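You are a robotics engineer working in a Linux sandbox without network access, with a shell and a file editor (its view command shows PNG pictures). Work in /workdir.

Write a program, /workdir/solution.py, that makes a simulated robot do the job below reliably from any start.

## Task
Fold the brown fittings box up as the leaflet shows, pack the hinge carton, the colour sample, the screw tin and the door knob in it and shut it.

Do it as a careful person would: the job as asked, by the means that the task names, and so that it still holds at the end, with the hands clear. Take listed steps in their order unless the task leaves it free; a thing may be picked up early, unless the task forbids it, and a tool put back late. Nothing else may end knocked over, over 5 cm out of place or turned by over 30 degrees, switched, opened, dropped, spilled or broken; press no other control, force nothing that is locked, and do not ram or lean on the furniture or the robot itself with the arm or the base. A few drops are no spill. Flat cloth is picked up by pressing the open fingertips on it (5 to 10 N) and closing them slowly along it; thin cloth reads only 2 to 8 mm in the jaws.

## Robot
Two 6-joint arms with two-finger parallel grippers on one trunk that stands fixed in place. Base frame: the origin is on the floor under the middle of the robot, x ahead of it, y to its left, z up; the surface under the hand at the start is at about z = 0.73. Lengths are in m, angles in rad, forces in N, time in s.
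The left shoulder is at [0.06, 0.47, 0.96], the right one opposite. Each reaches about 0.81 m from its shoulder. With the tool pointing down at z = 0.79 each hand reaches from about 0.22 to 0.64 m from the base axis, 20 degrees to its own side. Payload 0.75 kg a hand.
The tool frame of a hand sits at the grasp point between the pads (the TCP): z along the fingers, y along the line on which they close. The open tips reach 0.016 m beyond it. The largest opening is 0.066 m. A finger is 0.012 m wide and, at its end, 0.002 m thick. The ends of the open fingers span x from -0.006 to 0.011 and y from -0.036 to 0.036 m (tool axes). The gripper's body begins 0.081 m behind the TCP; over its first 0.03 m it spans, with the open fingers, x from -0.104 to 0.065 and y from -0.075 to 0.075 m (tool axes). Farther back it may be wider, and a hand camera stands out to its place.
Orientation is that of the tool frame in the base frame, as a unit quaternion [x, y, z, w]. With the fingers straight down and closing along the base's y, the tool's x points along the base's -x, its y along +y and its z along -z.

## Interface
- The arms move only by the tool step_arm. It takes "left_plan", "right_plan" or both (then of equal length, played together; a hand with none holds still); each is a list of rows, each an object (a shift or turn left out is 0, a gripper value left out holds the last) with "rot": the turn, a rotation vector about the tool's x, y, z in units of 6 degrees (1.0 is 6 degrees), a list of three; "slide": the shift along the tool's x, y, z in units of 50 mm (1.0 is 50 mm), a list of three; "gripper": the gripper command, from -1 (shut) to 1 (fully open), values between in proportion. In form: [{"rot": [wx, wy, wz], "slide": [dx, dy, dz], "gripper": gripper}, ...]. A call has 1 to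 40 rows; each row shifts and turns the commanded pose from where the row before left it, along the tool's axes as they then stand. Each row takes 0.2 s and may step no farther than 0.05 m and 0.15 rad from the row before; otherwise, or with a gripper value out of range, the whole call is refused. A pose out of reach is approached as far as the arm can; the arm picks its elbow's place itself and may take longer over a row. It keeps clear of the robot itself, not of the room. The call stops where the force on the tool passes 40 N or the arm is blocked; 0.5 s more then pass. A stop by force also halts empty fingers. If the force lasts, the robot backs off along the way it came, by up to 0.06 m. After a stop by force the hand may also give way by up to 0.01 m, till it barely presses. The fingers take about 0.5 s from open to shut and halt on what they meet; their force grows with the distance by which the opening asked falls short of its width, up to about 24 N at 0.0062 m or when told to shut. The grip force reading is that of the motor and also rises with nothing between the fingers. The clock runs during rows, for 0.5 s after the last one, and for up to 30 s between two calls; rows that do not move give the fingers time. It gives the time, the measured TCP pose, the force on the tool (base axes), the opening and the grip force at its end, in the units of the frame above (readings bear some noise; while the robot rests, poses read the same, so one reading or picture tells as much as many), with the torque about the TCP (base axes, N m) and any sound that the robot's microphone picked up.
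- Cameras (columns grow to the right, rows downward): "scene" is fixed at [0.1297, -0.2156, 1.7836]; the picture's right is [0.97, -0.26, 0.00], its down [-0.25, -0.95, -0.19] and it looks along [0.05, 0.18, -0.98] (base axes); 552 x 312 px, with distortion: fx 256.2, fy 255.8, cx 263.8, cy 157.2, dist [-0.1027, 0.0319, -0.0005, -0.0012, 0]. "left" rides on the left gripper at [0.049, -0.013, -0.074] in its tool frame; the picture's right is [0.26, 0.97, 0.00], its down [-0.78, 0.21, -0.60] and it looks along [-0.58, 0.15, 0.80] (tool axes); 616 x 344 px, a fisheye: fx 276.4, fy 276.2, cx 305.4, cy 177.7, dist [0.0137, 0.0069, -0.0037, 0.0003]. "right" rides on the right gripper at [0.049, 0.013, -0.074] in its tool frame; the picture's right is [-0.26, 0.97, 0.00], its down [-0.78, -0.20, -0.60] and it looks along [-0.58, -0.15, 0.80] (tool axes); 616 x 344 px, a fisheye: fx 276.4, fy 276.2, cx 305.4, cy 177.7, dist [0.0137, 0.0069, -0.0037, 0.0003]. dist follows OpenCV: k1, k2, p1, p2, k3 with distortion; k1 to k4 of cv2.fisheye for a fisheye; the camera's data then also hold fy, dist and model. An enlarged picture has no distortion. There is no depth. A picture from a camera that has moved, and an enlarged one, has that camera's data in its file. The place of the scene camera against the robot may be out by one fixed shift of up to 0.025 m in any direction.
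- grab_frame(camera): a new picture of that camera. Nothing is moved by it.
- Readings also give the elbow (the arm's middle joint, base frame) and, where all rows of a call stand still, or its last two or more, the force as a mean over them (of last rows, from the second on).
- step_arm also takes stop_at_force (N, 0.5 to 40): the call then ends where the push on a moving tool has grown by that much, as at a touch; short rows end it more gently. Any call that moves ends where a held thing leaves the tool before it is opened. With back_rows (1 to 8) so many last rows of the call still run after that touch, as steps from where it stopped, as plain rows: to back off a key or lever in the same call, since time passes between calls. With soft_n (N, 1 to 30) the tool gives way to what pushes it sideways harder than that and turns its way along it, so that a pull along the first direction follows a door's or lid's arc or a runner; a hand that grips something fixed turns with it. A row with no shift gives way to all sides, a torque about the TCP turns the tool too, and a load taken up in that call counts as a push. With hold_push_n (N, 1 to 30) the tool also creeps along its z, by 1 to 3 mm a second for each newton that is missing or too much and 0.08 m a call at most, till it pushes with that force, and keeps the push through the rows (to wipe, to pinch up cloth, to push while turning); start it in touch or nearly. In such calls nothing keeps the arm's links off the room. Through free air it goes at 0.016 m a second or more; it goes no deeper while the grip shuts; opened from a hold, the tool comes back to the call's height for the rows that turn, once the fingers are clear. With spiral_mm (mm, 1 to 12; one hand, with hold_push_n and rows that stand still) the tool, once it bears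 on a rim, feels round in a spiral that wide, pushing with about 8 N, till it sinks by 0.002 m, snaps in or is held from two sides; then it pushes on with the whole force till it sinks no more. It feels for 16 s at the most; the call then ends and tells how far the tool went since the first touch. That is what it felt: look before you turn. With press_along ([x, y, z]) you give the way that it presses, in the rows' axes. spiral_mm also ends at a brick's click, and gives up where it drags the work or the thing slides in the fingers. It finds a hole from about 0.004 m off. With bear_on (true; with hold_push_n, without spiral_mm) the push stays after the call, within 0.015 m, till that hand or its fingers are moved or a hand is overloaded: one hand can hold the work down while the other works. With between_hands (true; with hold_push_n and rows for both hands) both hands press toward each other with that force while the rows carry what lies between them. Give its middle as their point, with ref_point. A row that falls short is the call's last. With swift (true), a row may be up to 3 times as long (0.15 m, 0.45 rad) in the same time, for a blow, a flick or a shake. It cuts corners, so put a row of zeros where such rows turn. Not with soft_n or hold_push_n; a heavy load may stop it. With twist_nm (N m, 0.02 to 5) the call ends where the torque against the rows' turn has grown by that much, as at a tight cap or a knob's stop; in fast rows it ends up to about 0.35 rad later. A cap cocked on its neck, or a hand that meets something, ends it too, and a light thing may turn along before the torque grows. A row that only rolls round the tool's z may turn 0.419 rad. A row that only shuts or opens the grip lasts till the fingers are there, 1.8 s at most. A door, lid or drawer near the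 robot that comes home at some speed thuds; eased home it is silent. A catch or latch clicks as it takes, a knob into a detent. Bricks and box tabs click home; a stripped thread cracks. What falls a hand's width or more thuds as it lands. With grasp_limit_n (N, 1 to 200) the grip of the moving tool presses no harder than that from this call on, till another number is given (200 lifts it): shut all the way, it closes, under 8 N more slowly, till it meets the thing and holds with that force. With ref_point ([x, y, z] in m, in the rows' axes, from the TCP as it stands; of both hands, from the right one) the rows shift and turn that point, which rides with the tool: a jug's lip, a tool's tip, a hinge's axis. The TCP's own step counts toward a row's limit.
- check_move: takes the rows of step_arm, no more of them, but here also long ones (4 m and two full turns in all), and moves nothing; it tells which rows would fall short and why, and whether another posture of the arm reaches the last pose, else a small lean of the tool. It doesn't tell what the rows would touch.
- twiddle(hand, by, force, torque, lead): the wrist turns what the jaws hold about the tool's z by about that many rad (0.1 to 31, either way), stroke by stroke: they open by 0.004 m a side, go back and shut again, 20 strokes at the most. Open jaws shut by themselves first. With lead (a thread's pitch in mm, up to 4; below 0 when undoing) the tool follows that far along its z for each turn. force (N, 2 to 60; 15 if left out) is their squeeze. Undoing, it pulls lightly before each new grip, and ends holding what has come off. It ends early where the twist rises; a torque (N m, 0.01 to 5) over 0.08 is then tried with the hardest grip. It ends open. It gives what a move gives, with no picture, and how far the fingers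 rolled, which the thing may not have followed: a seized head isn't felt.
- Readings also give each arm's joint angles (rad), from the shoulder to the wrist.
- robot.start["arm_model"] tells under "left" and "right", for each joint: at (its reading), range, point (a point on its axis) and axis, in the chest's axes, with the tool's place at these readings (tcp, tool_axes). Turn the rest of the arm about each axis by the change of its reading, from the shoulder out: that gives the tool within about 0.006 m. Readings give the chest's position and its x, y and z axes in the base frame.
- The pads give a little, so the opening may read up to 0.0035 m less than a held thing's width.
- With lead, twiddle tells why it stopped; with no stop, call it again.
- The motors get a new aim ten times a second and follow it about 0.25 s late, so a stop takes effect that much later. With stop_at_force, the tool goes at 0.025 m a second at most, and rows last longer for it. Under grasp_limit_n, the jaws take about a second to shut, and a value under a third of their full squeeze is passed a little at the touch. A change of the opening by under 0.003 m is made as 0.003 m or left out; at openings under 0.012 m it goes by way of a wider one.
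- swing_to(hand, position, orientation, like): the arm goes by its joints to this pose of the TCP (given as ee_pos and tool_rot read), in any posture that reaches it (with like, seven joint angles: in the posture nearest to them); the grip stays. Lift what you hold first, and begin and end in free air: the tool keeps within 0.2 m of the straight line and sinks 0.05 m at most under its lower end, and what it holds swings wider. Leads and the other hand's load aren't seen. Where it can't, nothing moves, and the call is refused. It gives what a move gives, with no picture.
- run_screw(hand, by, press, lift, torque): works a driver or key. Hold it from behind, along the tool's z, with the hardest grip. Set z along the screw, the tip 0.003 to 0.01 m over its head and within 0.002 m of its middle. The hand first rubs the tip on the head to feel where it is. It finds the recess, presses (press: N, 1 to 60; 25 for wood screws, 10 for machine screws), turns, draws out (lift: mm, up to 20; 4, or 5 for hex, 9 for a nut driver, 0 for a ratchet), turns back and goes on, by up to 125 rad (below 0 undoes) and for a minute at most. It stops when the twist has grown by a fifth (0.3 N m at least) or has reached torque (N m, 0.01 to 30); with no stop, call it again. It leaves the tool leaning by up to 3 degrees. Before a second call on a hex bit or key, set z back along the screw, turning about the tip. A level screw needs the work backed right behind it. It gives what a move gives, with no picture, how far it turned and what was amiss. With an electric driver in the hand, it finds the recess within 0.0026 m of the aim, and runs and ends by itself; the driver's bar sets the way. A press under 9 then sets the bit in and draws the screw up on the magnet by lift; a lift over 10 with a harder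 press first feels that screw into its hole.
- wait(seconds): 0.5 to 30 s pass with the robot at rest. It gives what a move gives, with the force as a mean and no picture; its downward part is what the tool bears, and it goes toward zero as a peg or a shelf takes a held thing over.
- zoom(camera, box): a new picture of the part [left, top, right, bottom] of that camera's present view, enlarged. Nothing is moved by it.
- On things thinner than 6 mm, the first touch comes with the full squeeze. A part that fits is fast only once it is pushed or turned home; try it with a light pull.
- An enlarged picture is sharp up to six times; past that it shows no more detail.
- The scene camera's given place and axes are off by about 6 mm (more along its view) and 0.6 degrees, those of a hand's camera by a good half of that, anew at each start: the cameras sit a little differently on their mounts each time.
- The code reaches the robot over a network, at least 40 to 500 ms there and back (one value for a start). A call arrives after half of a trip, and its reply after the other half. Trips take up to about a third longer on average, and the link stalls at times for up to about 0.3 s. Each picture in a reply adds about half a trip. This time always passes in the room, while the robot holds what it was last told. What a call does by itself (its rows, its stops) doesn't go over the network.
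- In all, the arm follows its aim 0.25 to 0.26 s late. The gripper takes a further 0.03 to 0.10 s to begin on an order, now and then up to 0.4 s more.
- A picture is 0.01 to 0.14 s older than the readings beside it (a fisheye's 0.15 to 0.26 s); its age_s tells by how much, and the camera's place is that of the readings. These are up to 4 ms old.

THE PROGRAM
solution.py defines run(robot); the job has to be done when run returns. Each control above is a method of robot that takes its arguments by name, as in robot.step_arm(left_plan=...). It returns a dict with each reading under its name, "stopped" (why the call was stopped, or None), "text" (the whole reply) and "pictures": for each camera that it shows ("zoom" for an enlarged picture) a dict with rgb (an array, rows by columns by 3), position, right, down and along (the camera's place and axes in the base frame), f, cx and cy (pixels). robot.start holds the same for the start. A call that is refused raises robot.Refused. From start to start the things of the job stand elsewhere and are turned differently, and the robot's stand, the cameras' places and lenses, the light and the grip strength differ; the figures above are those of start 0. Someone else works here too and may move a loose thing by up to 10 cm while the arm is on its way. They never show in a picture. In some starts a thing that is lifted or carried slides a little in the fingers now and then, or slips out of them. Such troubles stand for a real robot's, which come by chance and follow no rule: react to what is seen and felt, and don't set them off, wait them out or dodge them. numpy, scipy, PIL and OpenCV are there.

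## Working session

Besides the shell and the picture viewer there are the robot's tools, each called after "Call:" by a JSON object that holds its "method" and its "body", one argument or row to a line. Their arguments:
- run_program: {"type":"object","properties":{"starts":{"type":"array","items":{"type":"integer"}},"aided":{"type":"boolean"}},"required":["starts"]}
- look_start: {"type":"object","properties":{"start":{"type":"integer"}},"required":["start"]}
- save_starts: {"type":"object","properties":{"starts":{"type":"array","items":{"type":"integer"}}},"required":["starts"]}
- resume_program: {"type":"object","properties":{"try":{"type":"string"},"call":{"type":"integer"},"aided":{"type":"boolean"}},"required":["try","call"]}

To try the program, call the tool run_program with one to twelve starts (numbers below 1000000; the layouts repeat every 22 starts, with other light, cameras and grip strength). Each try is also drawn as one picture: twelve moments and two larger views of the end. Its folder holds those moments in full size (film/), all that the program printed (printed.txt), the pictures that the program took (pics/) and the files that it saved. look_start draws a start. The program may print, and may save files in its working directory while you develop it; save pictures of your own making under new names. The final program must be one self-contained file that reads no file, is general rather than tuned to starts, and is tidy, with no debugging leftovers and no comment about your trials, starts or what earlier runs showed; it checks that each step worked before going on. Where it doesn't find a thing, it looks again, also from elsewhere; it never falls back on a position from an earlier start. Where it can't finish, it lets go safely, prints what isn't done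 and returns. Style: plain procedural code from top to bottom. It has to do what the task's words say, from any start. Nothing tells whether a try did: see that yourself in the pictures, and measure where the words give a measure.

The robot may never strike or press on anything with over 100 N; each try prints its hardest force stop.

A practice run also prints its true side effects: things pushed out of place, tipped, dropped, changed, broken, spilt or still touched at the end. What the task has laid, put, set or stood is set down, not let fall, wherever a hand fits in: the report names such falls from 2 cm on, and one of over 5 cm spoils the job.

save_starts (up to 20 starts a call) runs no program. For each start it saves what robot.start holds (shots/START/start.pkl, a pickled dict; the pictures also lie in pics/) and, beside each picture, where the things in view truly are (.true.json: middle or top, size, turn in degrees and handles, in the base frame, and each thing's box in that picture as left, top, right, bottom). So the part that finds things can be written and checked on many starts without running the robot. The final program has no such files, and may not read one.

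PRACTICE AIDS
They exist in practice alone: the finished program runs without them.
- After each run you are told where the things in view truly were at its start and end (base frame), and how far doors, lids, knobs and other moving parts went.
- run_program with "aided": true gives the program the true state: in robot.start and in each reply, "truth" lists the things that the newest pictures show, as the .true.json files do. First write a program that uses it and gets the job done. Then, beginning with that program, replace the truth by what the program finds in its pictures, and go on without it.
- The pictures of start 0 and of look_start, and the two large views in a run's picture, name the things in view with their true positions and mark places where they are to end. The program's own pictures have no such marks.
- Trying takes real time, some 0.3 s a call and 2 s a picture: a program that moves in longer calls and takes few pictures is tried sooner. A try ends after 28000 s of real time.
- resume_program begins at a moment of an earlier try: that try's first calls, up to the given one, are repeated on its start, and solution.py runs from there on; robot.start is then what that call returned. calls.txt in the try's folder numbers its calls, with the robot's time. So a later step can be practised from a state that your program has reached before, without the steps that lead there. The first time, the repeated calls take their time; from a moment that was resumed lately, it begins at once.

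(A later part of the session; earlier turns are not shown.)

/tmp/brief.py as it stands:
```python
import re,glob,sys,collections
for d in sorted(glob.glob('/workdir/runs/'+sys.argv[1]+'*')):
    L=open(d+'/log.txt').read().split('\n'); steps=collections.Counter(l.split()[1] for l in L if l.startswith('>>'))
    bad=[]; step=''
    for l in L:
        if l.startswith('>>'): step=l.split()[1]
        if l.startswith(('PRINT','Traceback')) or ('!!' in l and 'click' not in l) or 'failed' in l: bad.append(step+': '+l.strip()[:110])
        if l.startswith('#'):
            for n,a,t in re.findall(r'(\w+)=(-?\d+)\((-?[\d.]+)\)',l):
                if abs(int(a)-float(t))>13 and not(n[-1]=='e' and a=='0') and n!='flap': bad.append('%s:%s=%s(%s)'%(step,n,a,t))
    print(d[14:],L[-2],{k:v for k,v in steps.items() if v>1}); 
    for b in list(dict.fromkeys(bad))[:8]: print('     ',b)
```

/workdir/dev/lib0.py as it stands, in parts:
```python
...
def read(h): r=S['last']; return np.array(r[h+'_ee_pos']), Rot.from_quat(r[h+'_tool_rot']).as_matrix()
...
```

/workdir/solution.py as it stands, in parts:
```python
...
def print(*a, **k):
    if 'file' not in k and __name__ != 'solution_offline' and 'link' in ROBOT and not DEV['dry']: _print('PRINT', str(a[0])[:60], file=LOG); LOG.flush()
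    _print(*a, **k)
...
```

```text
truly, at the end (base frame, m): brown fittings box middle [0.391, 0.051, 0.731], turned 179.0 degrees; brown fittings box inside top [0.391, 0.049, 0.733], turned 179.0 degrees; brown fittings box wall top middle [0.393, 0.135, 0.783], turned to 86.4 degrees (shut 90.0, open 0.0); brown fittings box front wall middle [0.393, 0.138, 0.757], turned to 89.5 degrees (shut 90.0, open 0.0); brown fittings box back wall middle [0.39, -0.037, 0.757], turned to 87.7 degrees (shut 90.0, open 0.0); brown fittings box inner wall middle [0.393, 0.131, 0.758], turned to 92.8 degrees (shut 90.0, open 0.0); brown fittings box right back ear middle [0.327, -0.031, 0.757], turned to 89.5 degrees (shut 90.0, open 0.0); brown fittings box lid flap middle [0.393, 0.126, 0.755], turned to 85.1 degrees (shut 90.0, open 0.0); brown fittings box lid middle [0.391, 0.044, 0.779], turned to 94.6 degrees (shut 90.0, open 0.0); brown fittings box right lid wing middle [0.305, 0.048, 0.759], turned to 93.7 degrees (shut 90.0, open 0.0); brown fittings box right side middle [0.3, 0.053, 0.757], turned to 89.9 degrees (shut 90.0, open 0.0); brown fittings box left lid wing middle [0.477, 0.045, 0.759], turned to 94.6 degrees (shut 90.0, open 0.0); brown fittings box left side middle [0.482, 0.049, 0.757], turned to 90.9 degrees (shut 90.0, open 0.0); leaflet middle [0.745, -0.117, 0.863], turned -105.0 degrees; concealed hinge middle [0.375, -0.615, 0.752], turned -90.0 degrees
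truly, parts that move: brown fittings box right front ear turns from 90 (shut) to 0 (open) degrees: -0 at the start, -51.4 to 150.6 on the way, 89.6 at the end; brown fittings box right side turns from 90 (shut) to 0 (open) degrees: 0 at the start, 0 to 152.3 on the way, 89.9 at the end; brown fittings box front wall turns from 90 (shut) to 0 (open) degrees: -0 at the start, -0 to 90.5 on the way, 89.5 at the end; brown fittings box right back ear turns from 90 (shut) to 0 (open) degrees: 0 at the start, -51.3 to 149.9 on the way, 89.5 at the end; brown fittings box wall top turns from 90 (shut) to 0 (open) degrees: -0 at the start, -0 to 97.9 on the way, 86.4 at the end; brown fittings box inner wall turns from 90 (shut) to 0 (open) degrees: -0 at the start, -0 to 110 on the way, 92.8 at the end; brown fittings box right lid wing turns from 90 (shut) to 0 (open) degrees: 0 at the start, 0 to 159.6 on the way, 93.7 at the end; brown fittings box back wall turns from 90 (shut) to 0 (open) degrees: -0 at the start, -0.7 to 90.5 on the way, 87.7 at the end

start 193: the program ran to its end; ended at 1375 s after 552 calls; force stops 0; side effects: none; picture: runs/099_start193/film.png
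truly, at the start (base frame, m): brown fittings box middle [0.45, 0.001, 0.731], turned 2.0 degrees; hinge carton middle [0.543, -0.343, 0.741], turned -22.0 degrees; brown fittings box inside top [0.45, 0.002, 0.733], turned 2.0 degrees; colour sample middle [0.399, -0.352, 0.739], turned -62.0 degrees; screw tin middle [0.363, 0.417, 0.74], turned 93.0 degrees; door knob middle [0.479, 0.399, 0.741], turned -15.0 degrees; brown fittings box left front ear middle [0.338, -0.116, 0.731], turned to -0.0 degrees (shut 90.0, open 0.0); brown fittings box left side middle [0.333, -0.004, 0.731], turned to 0.0 degrees (shut 90.0, open 0.0); brown fittings box front wall middle [0.455, -0.111, 0.731], turned to -0.0 degrees (shut 90.0, open 0.0); brown fittings box wall top middle [0.456, -0.14, 0.731], turned to -0.0 degrees (shut 90.0, open 0.0); brown fittings box inner wall middle [0.457, -0.169, 0.731], turned to -0.0 degrees (shut 90.0, open 0.0); brown fittings box left back ear middle [0.329, 0.108, 0.731], turned to 0.0 degrees (shut 90.0, open 0.0); brown fittings box left lid wing middle [0.335, 0.219, 0.731], turned to 0.0 degrees (shut 90.0, open 0.0); brown fittings box back wall middle [0.446, 0.113, 0.731], turned to -0.0 degrees (shut 90.0, open 0.0); brown fittings box lid middle [0.442, 0.22, 0.731], turned to 0.0 degrees (shut 90.0, open 0.0); brown fittings box right front ear middle [0.572, -0.107, 0.731], turned to -0.0 degrees (shut 90.0, open 0.0)
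truly, at the end (base frame, m): brown fittings box middle [0.394, -0.043, 0.731], turned -1.0 degrees; brown fittings box inside top [0.394, -0.041, 0.733], turned -1.0 degrees; brown fittings box wall top middle [0.392, -0.126, 0.783], turned to 85.6 degrees (shut 90.0, open 0.0); brown fittings box front wall middle [0.392, -0.13, 0.757], turned to 89.5 degrees (shut 90.0, open 0.0); brown fittings box back wall middle [0.395, 0.045, 0.757], turned to 87.7 degrees (shut 90.0, open 0.0); brown fittings box inner wall middle [0.393, -0.122, 0.758], turned to 93.5 degrees (shut 90.0, open 0.0); brown fittings box lid flap middle [0.393, -0.118, 0.755], turned to 85.1 degrees (shut 90.0, open 0.0); brown fittings box lid middle [0.394, -0.036, 0.779], turned to 94.6 degrees (shut 90.0, open 0.0); brown fittings box left lid wing middle [0.308, -0.037, 0.759], turned to 95.3 degrees (shut 90.0, open 0.0); brown fittings box left side middle [0.302, -0.042, 0.757], turned to 90.0 degrees (shut 90.0, open 0.0); brown fittings box right lid wing middle [0.48, -0.039, 0.759], turned to 93.1 degrees (shut 90.0, open 0.0); brown fittings box right side middle [0.485, -0.044, 0.757], turned to 90.7 degrees (shut 90.0, open 0.0); concealed hinge middle [0.425, -0.565, 0.752], turned -90.0 degrees; hinge holder middle [0.483, -0.565, 0.742], turned -90.0 degrees; concealed hinge middle [0.545, -0.565, 0.752], turned -90.0 degrees; leaflet middle [0.749, 0.108, 0.863], turned -95.0 degrees
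truly, parts that move: brown fittings box left front ear turns from 90 (shut) to 0 (open) degrees: -0 at the start, -48.5 to 150.3 on the way, 89.6 at the end; brown fittings box left side turns from 90 (shut) to 0 (open) degrees: 0 at the start, 0 to 151.9 on the way, 90 at the end; brown fittings box front wall turns from 90 (shut) to 0 (open) degrees: -0 at the start, -0 to 90.5 on the way, 89.5 at the end; brown fittings box wall top turns from 90 (shut) to 0 (open) degrees: -0 at the start, -0 to 97.8 on the way, 85.6 at the end; brown fittings box inner wall turns from 90 (shut) to 0 (open) degrees: -0 at the start, -0 to 109.5 on the way, 93.5 at the end; brown fittings box left back ear turns from 90 (shut) to 0 (open) degrees: 0 at the start, -48.4 to 149.7 on the way, 89.5 at the end; brown fittings box left lid wing turns from 90 (shut) to 0 (open) degrees: 0 at the start, -0.5 to 163.1 on the way, 95.3 at the end; brown fittings box back wall turns from 90 (shut) to 0 (open) degrees: -0 at the start, -0.6 to 90.5 on the way, 87.7 at the end

start 194: the program ran to its end; ended at 1168 s after 557 calls; force stops 0; side effects: none; picture: runs/099_start194/film.png
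truly, at the start (base frame, m): brown fittings box middle [0.389, -0.012, 0.731], turned -178.0 degrees; hinge carton middle [0.282, -0.553, 0.741], turned 124.0 degrees; brown fittings box inside top [0.389, -0.014, 0.733], turned -178.0 degrees; colour sample middle [0.344, -0.447, 0.739], turned 98.0 degrees; screw tin middle [0.621, 0.158, 0.74], turned -161.0 degrees; door knob middle [0.352, 0.238, 0.741], turned -169.0 degrees; brown fittings box front wall middle [0.386, 0.1, 0.731], turned to -0.0 degrees (shut 90.0, open 0.0); brown fittings box wall top middle [0.385, 0.129, 0.731], turned to -0.0 degrees (shut 90.0, open 0.0); brown fittings box right front ear middle [0.269, 0.097, 0.731], turned to -0.0 degrees (shut 90.0, open 0.0); brown fittings box right side middle [0.272, -0.016, 0.731], turned to 0.0 degrees (shut 90.0, open 0.0); brown fittings box inner wall middle [0.384, 0.157, 0.731], turned to -0.0 degrees (shut 90.0, open 0.0); brown fittings box left front ear middle [0.503, 0.104, 0.731], turned to -0.0 degrees (shut 90.0, open 0.0); brown fittings box left side middle [0.506, -0.008, 0.731], turned to 0.0 degrees (shut 90.0, open 0.0); brown fittings box back wall middle [0.393, -0.124, 0.731], turned to -0.0 degrees (shut 90.0, open 0.0); brown fittings box right back ear middle [0.276, -0.127, 0.731], turned to 0.0 degrees (shut 90.0, open 0.0); brown fittings box lid flap middle [0.399, -0.334, 0.731], turned to 0.0 degrees (shut 90.0, open 0.0)
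truly, at the end (base frame, m): brown fittings box wall top middle [0.388, 0.143, 0.783], turned to 86.5 degrees (shut 90.0, open 0.0); brown fittings box front wall middle [0.388, 0.146, 0.757], turned to 89.4 degrees (shut 90.0, open 0.0); brown fittings box back wall middle [0.4, -0.028, 0.757], turned to 87.7 degrees (shut 90.0, open 0.0); brown fittings box inner wall middle [0.389, 0.139, 0.758], turned to 92.7 degrees (shut 90.0, open 0.0); brown fittings box right back ear middle [0.337, -0.028, 0.757], turned to 89.5 degrees (shut 90.0, open 0.0); brown fittings box lid flap middle [0.389, 0.134, 0.755], turned to 85.1 degrees (shut 90.0, open 0.0); brown fittings box lid middle [0.394, 0.052, 0.779], turned to 94.6 degrees (shut 90.0, open 0.0); brown fittings box right lid wing middle [0.309, 0.049, 0.759], turned to 94.2 degrees (shut 90.0, open 0.0); brown fittings box right side middle [0.303, 0.053, 0.757], turned to 90.0 degrees (shut 90.0, open 0.0); brown fittings box left lid wing middle [0.48, 0.06, 0.759], turned to 94.4 degrees (shut 90.0, open 0.0); brown fittings box left side middle [0.485, 0.065, 0.757], turned to 90.7 degrees (shut 90.0, open 0.0); leaflet middle [0.729, -0.166, 0.863], turned -97.0 degrees
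truly, parts that move: brown fittings box front wall turns from 90 (shut) to 0 (open) degrees: -0 at the start, -0 to 90.5 on the way, 89.4 at the end; brown fittings box wall top turns from 90 (shut) to 0 (open) degrees: -0 at the start, -0 to 97.8 on the way, 86.5 at the end; brown fittings box right front ear turns from 90 (shut) to 0 (open) degrees: -0 at the start, -51.6 to 150.4 on the way, 89.6 at the end; brown fittings box right side turns from 90 (shut) to 0 (open) degrees: 0 at the start, 0 to 152.6 on the way, 90 at the end; brown fittings box inner wall turns from 90 (shut) to 0 (open) degrees: -0 at the start, -0 to 109.8 on the way, 92.7 at the end; brown fittings box left front ear turns from 90 (shut) to 0 (open) degrees: -0 at the start, -52.4 to 149.3 on the way, 89.6 at the end; brown fittings box left side turns from 90 (shut) to 0 (open) degrees: 0 at the start, 0 to 152.8 on the way, 90.7 at the end; brown fittings box back wall turns from 90 (shut) to 0 (open) degrees: -0 at the start, -0.4 to 90.5 on the way, 87.7 at the end

start 195: the program ran to its end; ended at 1318 s after 615 calls; force stops 0; side effects: none; picture: runs/099_start195/film.png
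truly, at the start (base frame, m): brown fittings box middle [0.435, 0.098, 0.731], turned -175.0 degrees; hinge carton middle [0.612, -0.325, 0.741], turned 136.0 degrees; brown fittings box inside top [0.436, 0.097, 0.733], turned -175.0 degrees; colour sample middle [0.377, -0.427, 0.739], turned -26.0 degrees; screw tin middle [0.292, 0.348, 0.74], turned -79.0 degrees; door knob middle [0.602, 0.325, 0.741], turned 171.0 degrees; brown fittings box front wall middle [0.425, 0.21, 0.731], turned to -0.0 degrees (shut 90.0, open 0.0); brown fittings box right front ear middle [0.308, 0.199, 0.731], turned to -0.0 degrees (shut 90.0, open 0.0); brown fittings box wall top middle [0.422, 0.239, 0.731], turned to -0.0 degrees (shut 90.0, open 0.0); brown fittings box inner wall middle [0.419, 0.267, 0.731], turned to -0.0 degrees (shut 90.0, open 0.0); brown fittings box right side middle [0.319, 0.087, 0.731], turned to 0.0 degrees (shut 90.0, open 0.0); brown fittings box right lid wing middle [0.35, -0.133, 0.731], turned to 0.0 degrees (shut 90.0, open 0.0); brown fittings box right back ear middle [0.329, -0.024, 0.731], turned to 0.0 degrees (shut 90.0, open 0.0); brown fittings box left front ear middle [0.541, 0.221, 0.731], turned to -0.0 degrees (shut 90.0, open 0.0); brown fittings box lid middle [0.456, -0.12, 0.731], turned to 0.0 degrees (shut 90.0, open 0.0); brown fittings box left side middle [0.552, 0.109, 0.731], turned to 0.0 degrees (shut 90.0, open 0.0)
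truly, at the end (base frame, m): brown fittings box middle [0.392, 0.044, 0.731], turned -178.0 degrees; brown fittings box inside top [0.392, 0.043, 0.733], turned -178.0 degrees; brown fittings box wall top middle [0.389, 0.128, 0.783], turned to 84.8 degrees (shut 90.0, open 0.0); brown fittings box front wall middle [0.389, 0.131, 0.757], turned to 89.5 degrees (shut 90.0, open 0.0); brown fittings box back wall middle [0.394, -0.043, 0.757], turned to 87.7 degrees (shut 90.0, open 0.0); brown fittings box inner wall middle [0.389, 0.124, 0.758], turned to 94.3 degrees (shut 90.0, open 0.0); brown fittings box right front ear middle [0.327, 0.126, 0.757], turned to 89.6 degrees (shut 90.0, open 0.0); brown fittings box right back ear middle [0.331, -0.041, 0.757], turned to 89.5 degrees (shut 90.0, open 0.0); brown fittings box lid flap middle [0.389, 0.119, 0.755], turned to 85.1 degrees (shut 90.0, open 0.0); brown fittings box lid middle [0.392, 0.037, 0.779], turned to 94.6 degrees (shut 90.0, open 0.0); brown fittings box right lid wing middle [0.305, 0.037, 0.759], turned to 91.2 degrees (shut 90.0, open 0.0); brown fittings box right side middle [0.3, 0.041, 0.757], turned to 89.8 degrees (shut 90.0, open 0.0); brown fittings box left lid wing middle [0.477, 0.042, 0.759], turned to 96.2 degrees (shut 90.0, open 0.0); brown fittings box left side middle [0.483, 0.047, 0.757], turned to 90.9 degrees (shut 90.0, open 0.0); concealed hinge middle [0.375, -0.565, 0.752], turned -90.0 degrees; hinge holder middle [0.433, -0.565, 0.742], turned -90.0 degrees
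truly, parts that move: brown fittings box front wall turns from 90 (shut) to 0 (open) degrees: -0 at the start, -0 to 90.5 on the way, 89.5 at the end; brown fittings box right front ear turns from 90 (shut) to 0 (open) degrees: -0 at the start, -42.6 to 149.4 on the way, 89.6 at the end; brown fittings box wall top turns from 90 (shut) to 0 (open) degrees: -0 at the start, -0 to 97.9 on the way, 84.8 at the end; brown fittings box inner wall turns from 90 (shut) to 0 (open) degrees: -0 at the start, -0 to 108.4 on the way, 94.3 at the end; brown fittings box right side turns from 90 (shut) to 0 (open) degrees: 0 at the start, 0 to 150.3 on the way, 89.8 at the end; brown fittings box right lid wing turns from 90 (shut) to 0 (open) degrees: 0 at the start, 0 to 156.4 on the way, 91.2 at the end; brown fittings box right back ear turns from 90 (shut) to 0 (open) degrees: 0 at the start, -42.5 to 150.2 on the way, 89.5 at the end; brown fittings box left front ear turns from 90 (shut) to 0 (open) degrees: -0 at the start, -70.2 to 151.6 on the way, 89.6 at the end

start 196: the program ran to its end; ended at 1325 s after 619 calls; force stops 0; side effects: none; picture: runs/099_start196/film.png
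truly, at the start (base frame, m): brown fittings box middle [0.449, 0.007, 0.731], turned -163.0 degrees; hinge carton middle [0.446, -0.473, 0.741], turned 98.0 degrees; brown fittings box inside top [0.449, 0.006, 0.733], turned -163.0 degrees; colour sample middle [0.29, -0.229, 0.739], turned 146.0 degrees; screw tin middle [0.319, 0.297, 0.74], turned -141.0 degrees; door knob middle [0.407, 0.303, 0.741], turned 1.0 degrees; brown fittings box right front ear middle [0.304, 0.081, 0.731], turned to -0.0 degrees (shut 90.0, open 0.0); brown fittings box inner wall middle [0.399, 0.169, 0.731], turned to -0.0 degrees (shut 90.0, open 0.0); brown fittings box wall top middle [0.407, 0.142, 0.731], turned to -0.0 degrees (shut 90.0, open 0.0); brown fittings box front wall middle [0.416, 0.115, 0.731], turned to -0.0 degrees (shut 90.0, open 0.0); brown fittings box right back ear middle [0.37, -0.134, 0.731], turned to 0.0 degrees (shut 90.0, open 0.0); brown fittings box right lid wing middle [0.412, -0.237, 0.731], turned to 0.0 degrees (shut 90.0, open 0.0); brown fittings box lid middle [0.513, -0.202, 0.731], turned to 0.0 degrees (shut 90.0, open 0.0); brown fittings box back wall middle [0.482, -0.1, 0.731], turned to -0.0 degrees (shut 90.0, open 0.0); brown fittings box right side middle [0.337, -0.027, 0.731], turned to 0.0 degrees (shut 90.0, open 0.0); brown fittings box left front ear middle [0.527, 0.149, 0.731], turned to -0.0 degrees (shut 90.0, open 0.0)
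truly, at the end (base frame, m): brown fittings box middle [0.39, 0.053, 0.731], turned -177.0 degrees; brown fittings box wall top middle [0.386, 0.136, 0.783], turned to 86.8 degrees (shut 90.0, open 0.0); brown fittings box back wall middle [0.394, -0.035, 0.757], turned to 87.7 degrees (shut 90.0, open 0.0); brown fittings box front wall middle [0.386, 0.139, 0.757], turned to 89.4 degrees (shut 90.0, open 0.0); brown fittings box inner wall middle [0.387, 0.132, 0.758], turned to 92.4 degrees (shut 90.0, open 0.0); brown fittings box right front ear middle [0.324, 0.133, 0.757], turned to 89.6 degrees (shut 90.0, open 0.0); brown fittings box lid flap middle [0.387, 0.128, 0.756], turned to 85.4 degrees (shut 90.0, open 0.0); brown fittings box lid middle [0.391, 0.045, 0.78], turned to 94.3 degrees (shut 90.0, open 0.0); brown fittings box right lid wing middle [0.305, 0.044, 0.76], turned to 95.3 degrees (shut 90.0, open 0.0); brown fittings box right side middle [0.299, 0.048, 0.757], turned to 89.7 degrees (shut 90.0, open 0.0); brown fittings box left lid wing middle [0.476, 0.052, 0.76], turned to 95.2 degrees (shut 90.0, open 0.0); brown fittings box left side middle [0.481, 0.057, 0.757], turned to 90.6 degrees (shut 90.0, open 0.0); leaflet middle [0.722, 0.104, 0.863], turned -92.0 degrees
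truly, parts that move: brown fittings box right front ear turns from 90 (shut) to 0 (open) degrees: -0 at the start, -44.5 to 150.9 on the way, 89.6 at the end; brown fittings box inner wall turns from 90 (shut) to 0 (open) degrees: -0 at the start, -0 to 109 on the way, 92.4 at the end; brown fittings box wall top turns from 90 (shut) to 0 (open) degrees: -0 at the start, -0 to 97.9 on the way, 86.8 at the end; brown fittings box front wall turns from 90 (shut) to 0 (open) degrees: -0 at the start, -0 to 90.5 on the way, 89.4 at the end; brown fittings box right back ear turns from 90 (shut) to 0 (open) degrees: 0 at the start, -44.5 to 149.8 on the way, 89.5 at the end; brown fittings box right lid wing turns from 90 (shut) to 0 (open) degrees: 0 at the start, 0 to 160 on the way, 95.3 at the end; brown fittings box lid turns from 90 (shut) to 0 (open) degrees: 0 at the start, -10.2 to 94.3 on the way, 94.3 at the end; brown fittings box back wall turns from 90 (shut) to 0 (open) degrees: -0 at the start, -0.5 to 90.5 on the way, 87.7 at the end
a move was stopped: stopped in row 11 (right hand): the held thing left the tool; the commanded pose is now the measured one; looking again

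start 197: the program ran to its end; ended at 1363 s after 616 calls; force stops 0; side effects: none; picture: runs/099_start197/film.png
truly, at the start (base frame, m): brown fittings box middle [0.427, -0.13, 0.731], turned 11.0 degrees; hinge carton middle [0.299, -0.424, 0.741], turned 60.0 degrees; brown fittings box inside top [0.427, -0.128, 0.733], turned 11.0 degrees; colour sample middle [0.492, -0.596, 0.739], turned 87.0 degrees; screw tin middle [0.382, 0.292, 0.74], turned -176.0 degrees; door knob middle [0.24, 0.009, 0.741], turned 127.0 degrees; brown fittings box back wall middle [0.405, -0.019, 0.731], turned to -0.0 degrees (shut 90.0, open 0.0); brown fittings box left back ear middle [0.291, -0.042, 0.731], turned to 0.0 degrees (shut 90.0, open 0.0); brown fittings box lid middle [0.385, 0.086, 0.731], turned to 0.0 degrees (shut 90.0, open 0.0); brown fittings box left lid wing middle [0.28, 0.068, 0.731], turned to 0.0 degrees (shut 90.0, open 0.0); brown fittings box left side middle [0.312, -0.152, 0.731], turned to 0.0 degrees (shut 90.0, open 0.0); brown fittings box right back ear middle [0.52, 0.002, 0.731], turned to 0.0 degrees (shut 90.0, open 0.0); brown fittings box right lid wing middle [0.489, 0.109, 0.731], turned to 0.0 degrees (shut 90.0, open 0.0); brown fittings box lid flap middle [0.365, 0.186, 0.731], turned to 0.0 degrees (shut 90.0, open 0.0); brown fittings box right side middle [0.542, -0.107, 0.731], turned to 0.0 degrees (shut 90.0, open 0.0); brown fittings box inner wall middle [0.459, -0.296, 0.731], turned to -0.0 degrees (shut 90.0, open 0.0)
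truly, at the end (base frame, m): brown fittings box middle [0.396, -0.057, 0.731], turned -2.0 degrees; brown fittings box inside top [0.396, -0.056, 0.733], turned -2.0 degrees; brown fittings box wall top middle [0.394, -0.141, 0.783], turned to 85.9 degrees (shut 90.0, open 0.0); brown fittings box front wall middle [0.394, -0.144, 0.757], turned to 89.4 degrees (shut 90.0, open 0.0); brown fittings box back wall middle [0.399, 0.03, 0.757], turned to 88.3 degrees (shut 90.0, open 0.0); brown fittings box inner wall middle [0.394, -0.137, 0.758], turned to 93.3 degrees (shut 90.0, open 0.0); brown fittings box lid flap middle [0.394, -0.133, 0.755], turned to 85.9 degrees (shut 90.0, open 0.0); brown fittings box lid middle [0.397, -0.051, 0.779], turned to 94.0 degrees (shut 90.0, open 0.0); brown fittings box left lid wing middle [0.309, -0.051, 0.759], turned to 89.7 degrees (shut 90.0, open 0.0); brown fittings box left side middle [0.305, -0.055, 0.757], turned to 89.8 degrees (shut 90.0, open 0.0); brown fittings box right lid wing middle [0.482, -0.056, 0.759], turned to 93.2 degrees (shut 90.0, open 0.0); brown fittings box right side middle [0.488, -0.06, 0.757], turned to 89.6 degrees (shut 90.0, open 0.0); leaflet middle [0.71, -0.174, 0.863], turned -103.0 degrees; concealed hinge middle [0.325, -0.715, 0.752], turned -90.0 degrees; hinge holder middle [0.383, -0.715, 0.742], turned -90.0 degrees; concealed hinge middle [0.445, -0.715, 0.752], turned -90.0 degrees
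truly, parts that move: brown fittings box back wall turns from 90 (shut) to 0 (open) degrees: -0 at the start, -1.2 to 90.5 on the way, 88.3 at the end; brown fittings box left back ear turns from 90 (shut) to 0 (open) degrees: 0 at the start, -33.5 to 150 on the way, 89.5 at the end; brown fittings box lid turns from 90 (shut) to 0 (open) degrees: 0 at the start, -9.5 to 94 on the way, 94 at the end; brown fittings box left lid wing turns from 90 (shut) to 0 (open) degrees: 0 at the start, -0.2 to 154.3 on the way, 89.7 at the end; brown fittings box left side turns from 90 (shut) to 0 (open) degrees: 0 at the start, 0 to 148 on the way, 89.8 at the end; brown fittings box right back ear turns from 90 (shut) to 0 (open) degrees: 0 at the start, -27.9 to 149.5 on the way, 90.1 at the end; brown fittings box right lid wing turns from 90 (shut) to 0 (open) degrees: 0 at the start, 0 to 160.8 on the way, 93.2 at the end; brown fittings box lid flap turns from 90 (shut) to 0 (open) degrees: 0 at the start, -19 to 111.6 on the way, 85.9 at the end

start 33: the program ran to its end; ended at 1252 s after 571 calls; force stops 0; side effects: none; picture: runs/099_start33/film.png
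truly, at the start (base frame, m): brown fittings box middle [0.319, -0.029, 0.731], turned 179.0 degrees; hinge carton middle [0.384, -0.436, 0.741], turned -152.0 degrees; brown fittings box inside top [0.319, -0.031, 0.733], turned 179.0 degrees; colour sample middle [0.27, -0.468, 0.739], turned 53.0 degrees; screw tin middle [0.638, 0.087, 0.74], turned -122.0 degrees; door knob middle [0.301, 0.352, 0.741], turned -16.0 degrees; brown fittings box left lid wing middle [0.423, -0.253, 0.731], turned to 0.0 degrees (shut 90.0, open 0.0); brown fittings box lid middle [0.316, -0.249, 0.731], turned to 0.0 degrees (shut 90.0, open 0.0); brown fittings box front wall middle [0.32, 0.083, 0.731], turned to -0.0 degrees (shut 90.0, open 0.0); brown fittings box wall top middle [0.32, 0.112, 0.731], turned to -0.0 degrees (shut 90.0, open 0.0); brown fittings box lid flap middle [0.315, -0.351, 0.731], turned to 0.0 degrees (shut 90.0, open 0.0); brown fittings box left front ear middle [0.437, 0.082, 0.731], turned to -0.0 degrees (shut 90.0, open 0.0); brown fittings box inner wall middle [0.321, 0.14, 0.731], turned to -0.0 degrees (shut 90.0, open 0.0); brown fittings box left back ear middle [0.434, -0.142, 0.731], turned to 0.0 degrees (shut 90.0, open 0.0); brown fittings box back wall middle [0.317, -0.142, 0.731], turned to -0.0 degrees (shut 90.0, open 0.0); brown fittings box left side middle [0.436, -0.031, 0.731], turned to 0.0 degrees (shut 90.0, open 0.0)
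truly, at the end (base frame, m): brown fittings box middle [0.397, 0.05, 0.731], turned -180.0 degrees; brown fittings box wall top middle [0.397, 0.134, 0.783], turned to 85.8 degrees (shut 90.0, open 0.0); brown fittings box back wall middle [0.397, -0.037, 0.757], turned to 87.7 degrees (shut 90.0, open 0.0); brown fittings box front wall middle [0.397, 0.137, 0.757], turned to 89.5 degrees (shut 90.0, open 0.0); brown fittings box inner wall middle [0.397, 0.13, 0.758], turned to 93.4 degrees (shut 90.0, open 0.0); brown fittings box right front ear middle [0.335, 0.134, 0.757], turned to 89.6 degrees (shut 90.0, open 0.0); brown fittings box lid flap middle [0.397, 0.126, 0.756], turned to 85.5 degrees (shut 90.0, open 0.0); brown fittings box lid middle [0.397, 0.043, 0.78], turned to 94.3 degrees (shut 90.0, open 0.0); brown fittings box right lid wing middle [0.311, 0.046, 0.76], turned to 92.1 degrees (shut 90.0, open 0.0); brown fittings box right side middle [0.305, 0.05, 0.757], turned to 89.9 degrees (shut 90.0, open 0.0); brown fittings box left lid wing middle [0.482, 0.046, 0.76], turned to 96.6 degrees (shut 90.0, open 0.0); brown fittings box left side middle [0.488, 0.051, 0.757], turned to 91.1 degrees (shut 90.0, open 0.0); leaflet middle [0.697, -0.199, 0.863], turned -81.0 degrees
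truly, parts that move: brown fittings box left lid wing turns from 90 (shut) to 0 (open) degrees: 0 at the start, 0 to 161.9 on the way, 96.6 at the end; brown fittings box lid turns from 90 (shut) to 0 (open) degrees: 0 at the start, -7.3 to 94.3 on the way, 94.3 at the end; brown fittings box front wall turns from 90 (shut) to 0 (open) degrees: -0 at the start, -0 to 90.5 on the way, 89.5 at the end; brown fittings box wall top turns from 90 (shut) to 0 (open) degrees: -0 at the start, -0 to 98 on the way, 85.8 at the end; brown fittings box lid flap turns from 90 (shut) to 0 (open) degrees: 0 at the start, -15.8 to 111.8 on the way, 85.5 at the end; brown fittings box left front ear turns from 90 (shut) to 0 (open) degrees: -0 at the start, -60.9 to 150.9 on the way, 89.6 at the end; brown fittings box inner wall turns from 90 (shut) to 0 (open) degrees: -0 at the start, -0 to 110.3 on the way, 93.4 at the end; brown fittings box left back ear turns from 90 (shut) to 0 (open) degrees: 0 at the start, -60.8 to 150.9 on the way, 89.5 at the end
```

```bash
cd /workdir && ls src && wc -l src/*.py && python3 /tmp/brief.py 099 | tail -80
```

```text
1_base.py
2_arm.py
3_sight.py
4_survey.py
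5_handle.py
6_fold.py
7_job.py
  180 src/1_base.py
  343 src/2_arm.py
  387 src/3_sight.py
  242 src/4_survey.py
  302 src/5_handle.py
  372 src/6_fold.py
  194 src/7_job.py
 2020 total
099_start180 END t1198 calls 552 cpu 40 {'pack_doorknob': 2}
      park_hingecarton: PRINT a move was stopped: stopped in row 4 (right hand): the held
      pack_doorknob: PRINT the door knob is not where it was; looking again
099_start188 END t1289 calls 570 cpu 38 {'drag_blank': 2, 'carry_box': 2}
099_start189 END t1340 calls 535 cpu 35 {}
      bend_wall_top:fw=19(39.6)
      bend_wall_top:wt=67(33.1)
      roll_front_over:fw=18(39.6)
      roll_front_over:wt=69(33.1)
099_start190 END t1162 calls 539 cpu 37 {}
099_start191 END t1192 calls 575 cpu 39 {'drag_blank': 2, 'fold_ear_1_-1': 2}
099_start192 END t1196 calls 571 cpu 40 {'park_screwtin': 2}
099_start193 END t1373 calls 552 cpu 38 {}
099_start194 END t1168 calls 557 cpu 35 {'pack_screwtin': 2}
099_start195 END t1317 calls 615 cpu 38 {'drag_blank': 2, 'fold_side_-1': 2, 'carry_box': 2}
      drag_blank:ns=26(0.0)
      fold_side_-1:ns=23(0.0)
      fold_side_-1:nfe=-4(-19.8)
      fold_wing_-1:lid=0(-15.5)
099_start196 END t1324 calls 619 cpu 41 {'park_coloursample': 2, 'drag_blank': 2, 'pack_coloursample': 2}
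      park_coloursample: PRINT a move was stopped: stopped in row 11 (right hand): the held
099_start197 END t1362 calls 616 cpu 41 {'drag_blank': 2, 'pack_doorknob': 3}
099_start33 END t1252 calls 571 cpu 40 {'pack_screwtin': 2}
```

```bash
cd /workdir && cat src/[0-9]*.py > solution.py && python3 -c "
import ast,sys
s=open('solution.py').read()
ast.parse(s)
print(len(s.splitlines()), max(len(l) for l in s.splitlines()))
" && grep -n "log(" solution.py | head; grep -n "open(" solution.py | head; cp solution.py /tmp/clean_100.py
```

```text
2020 120
587:               "light": np.log(colour.mean(2) + 8), "model": data.get("model"), "dist": data.get("dist", np.zeros(5)),
1087:    light = np.log(colours.mean(2) + 8)
```

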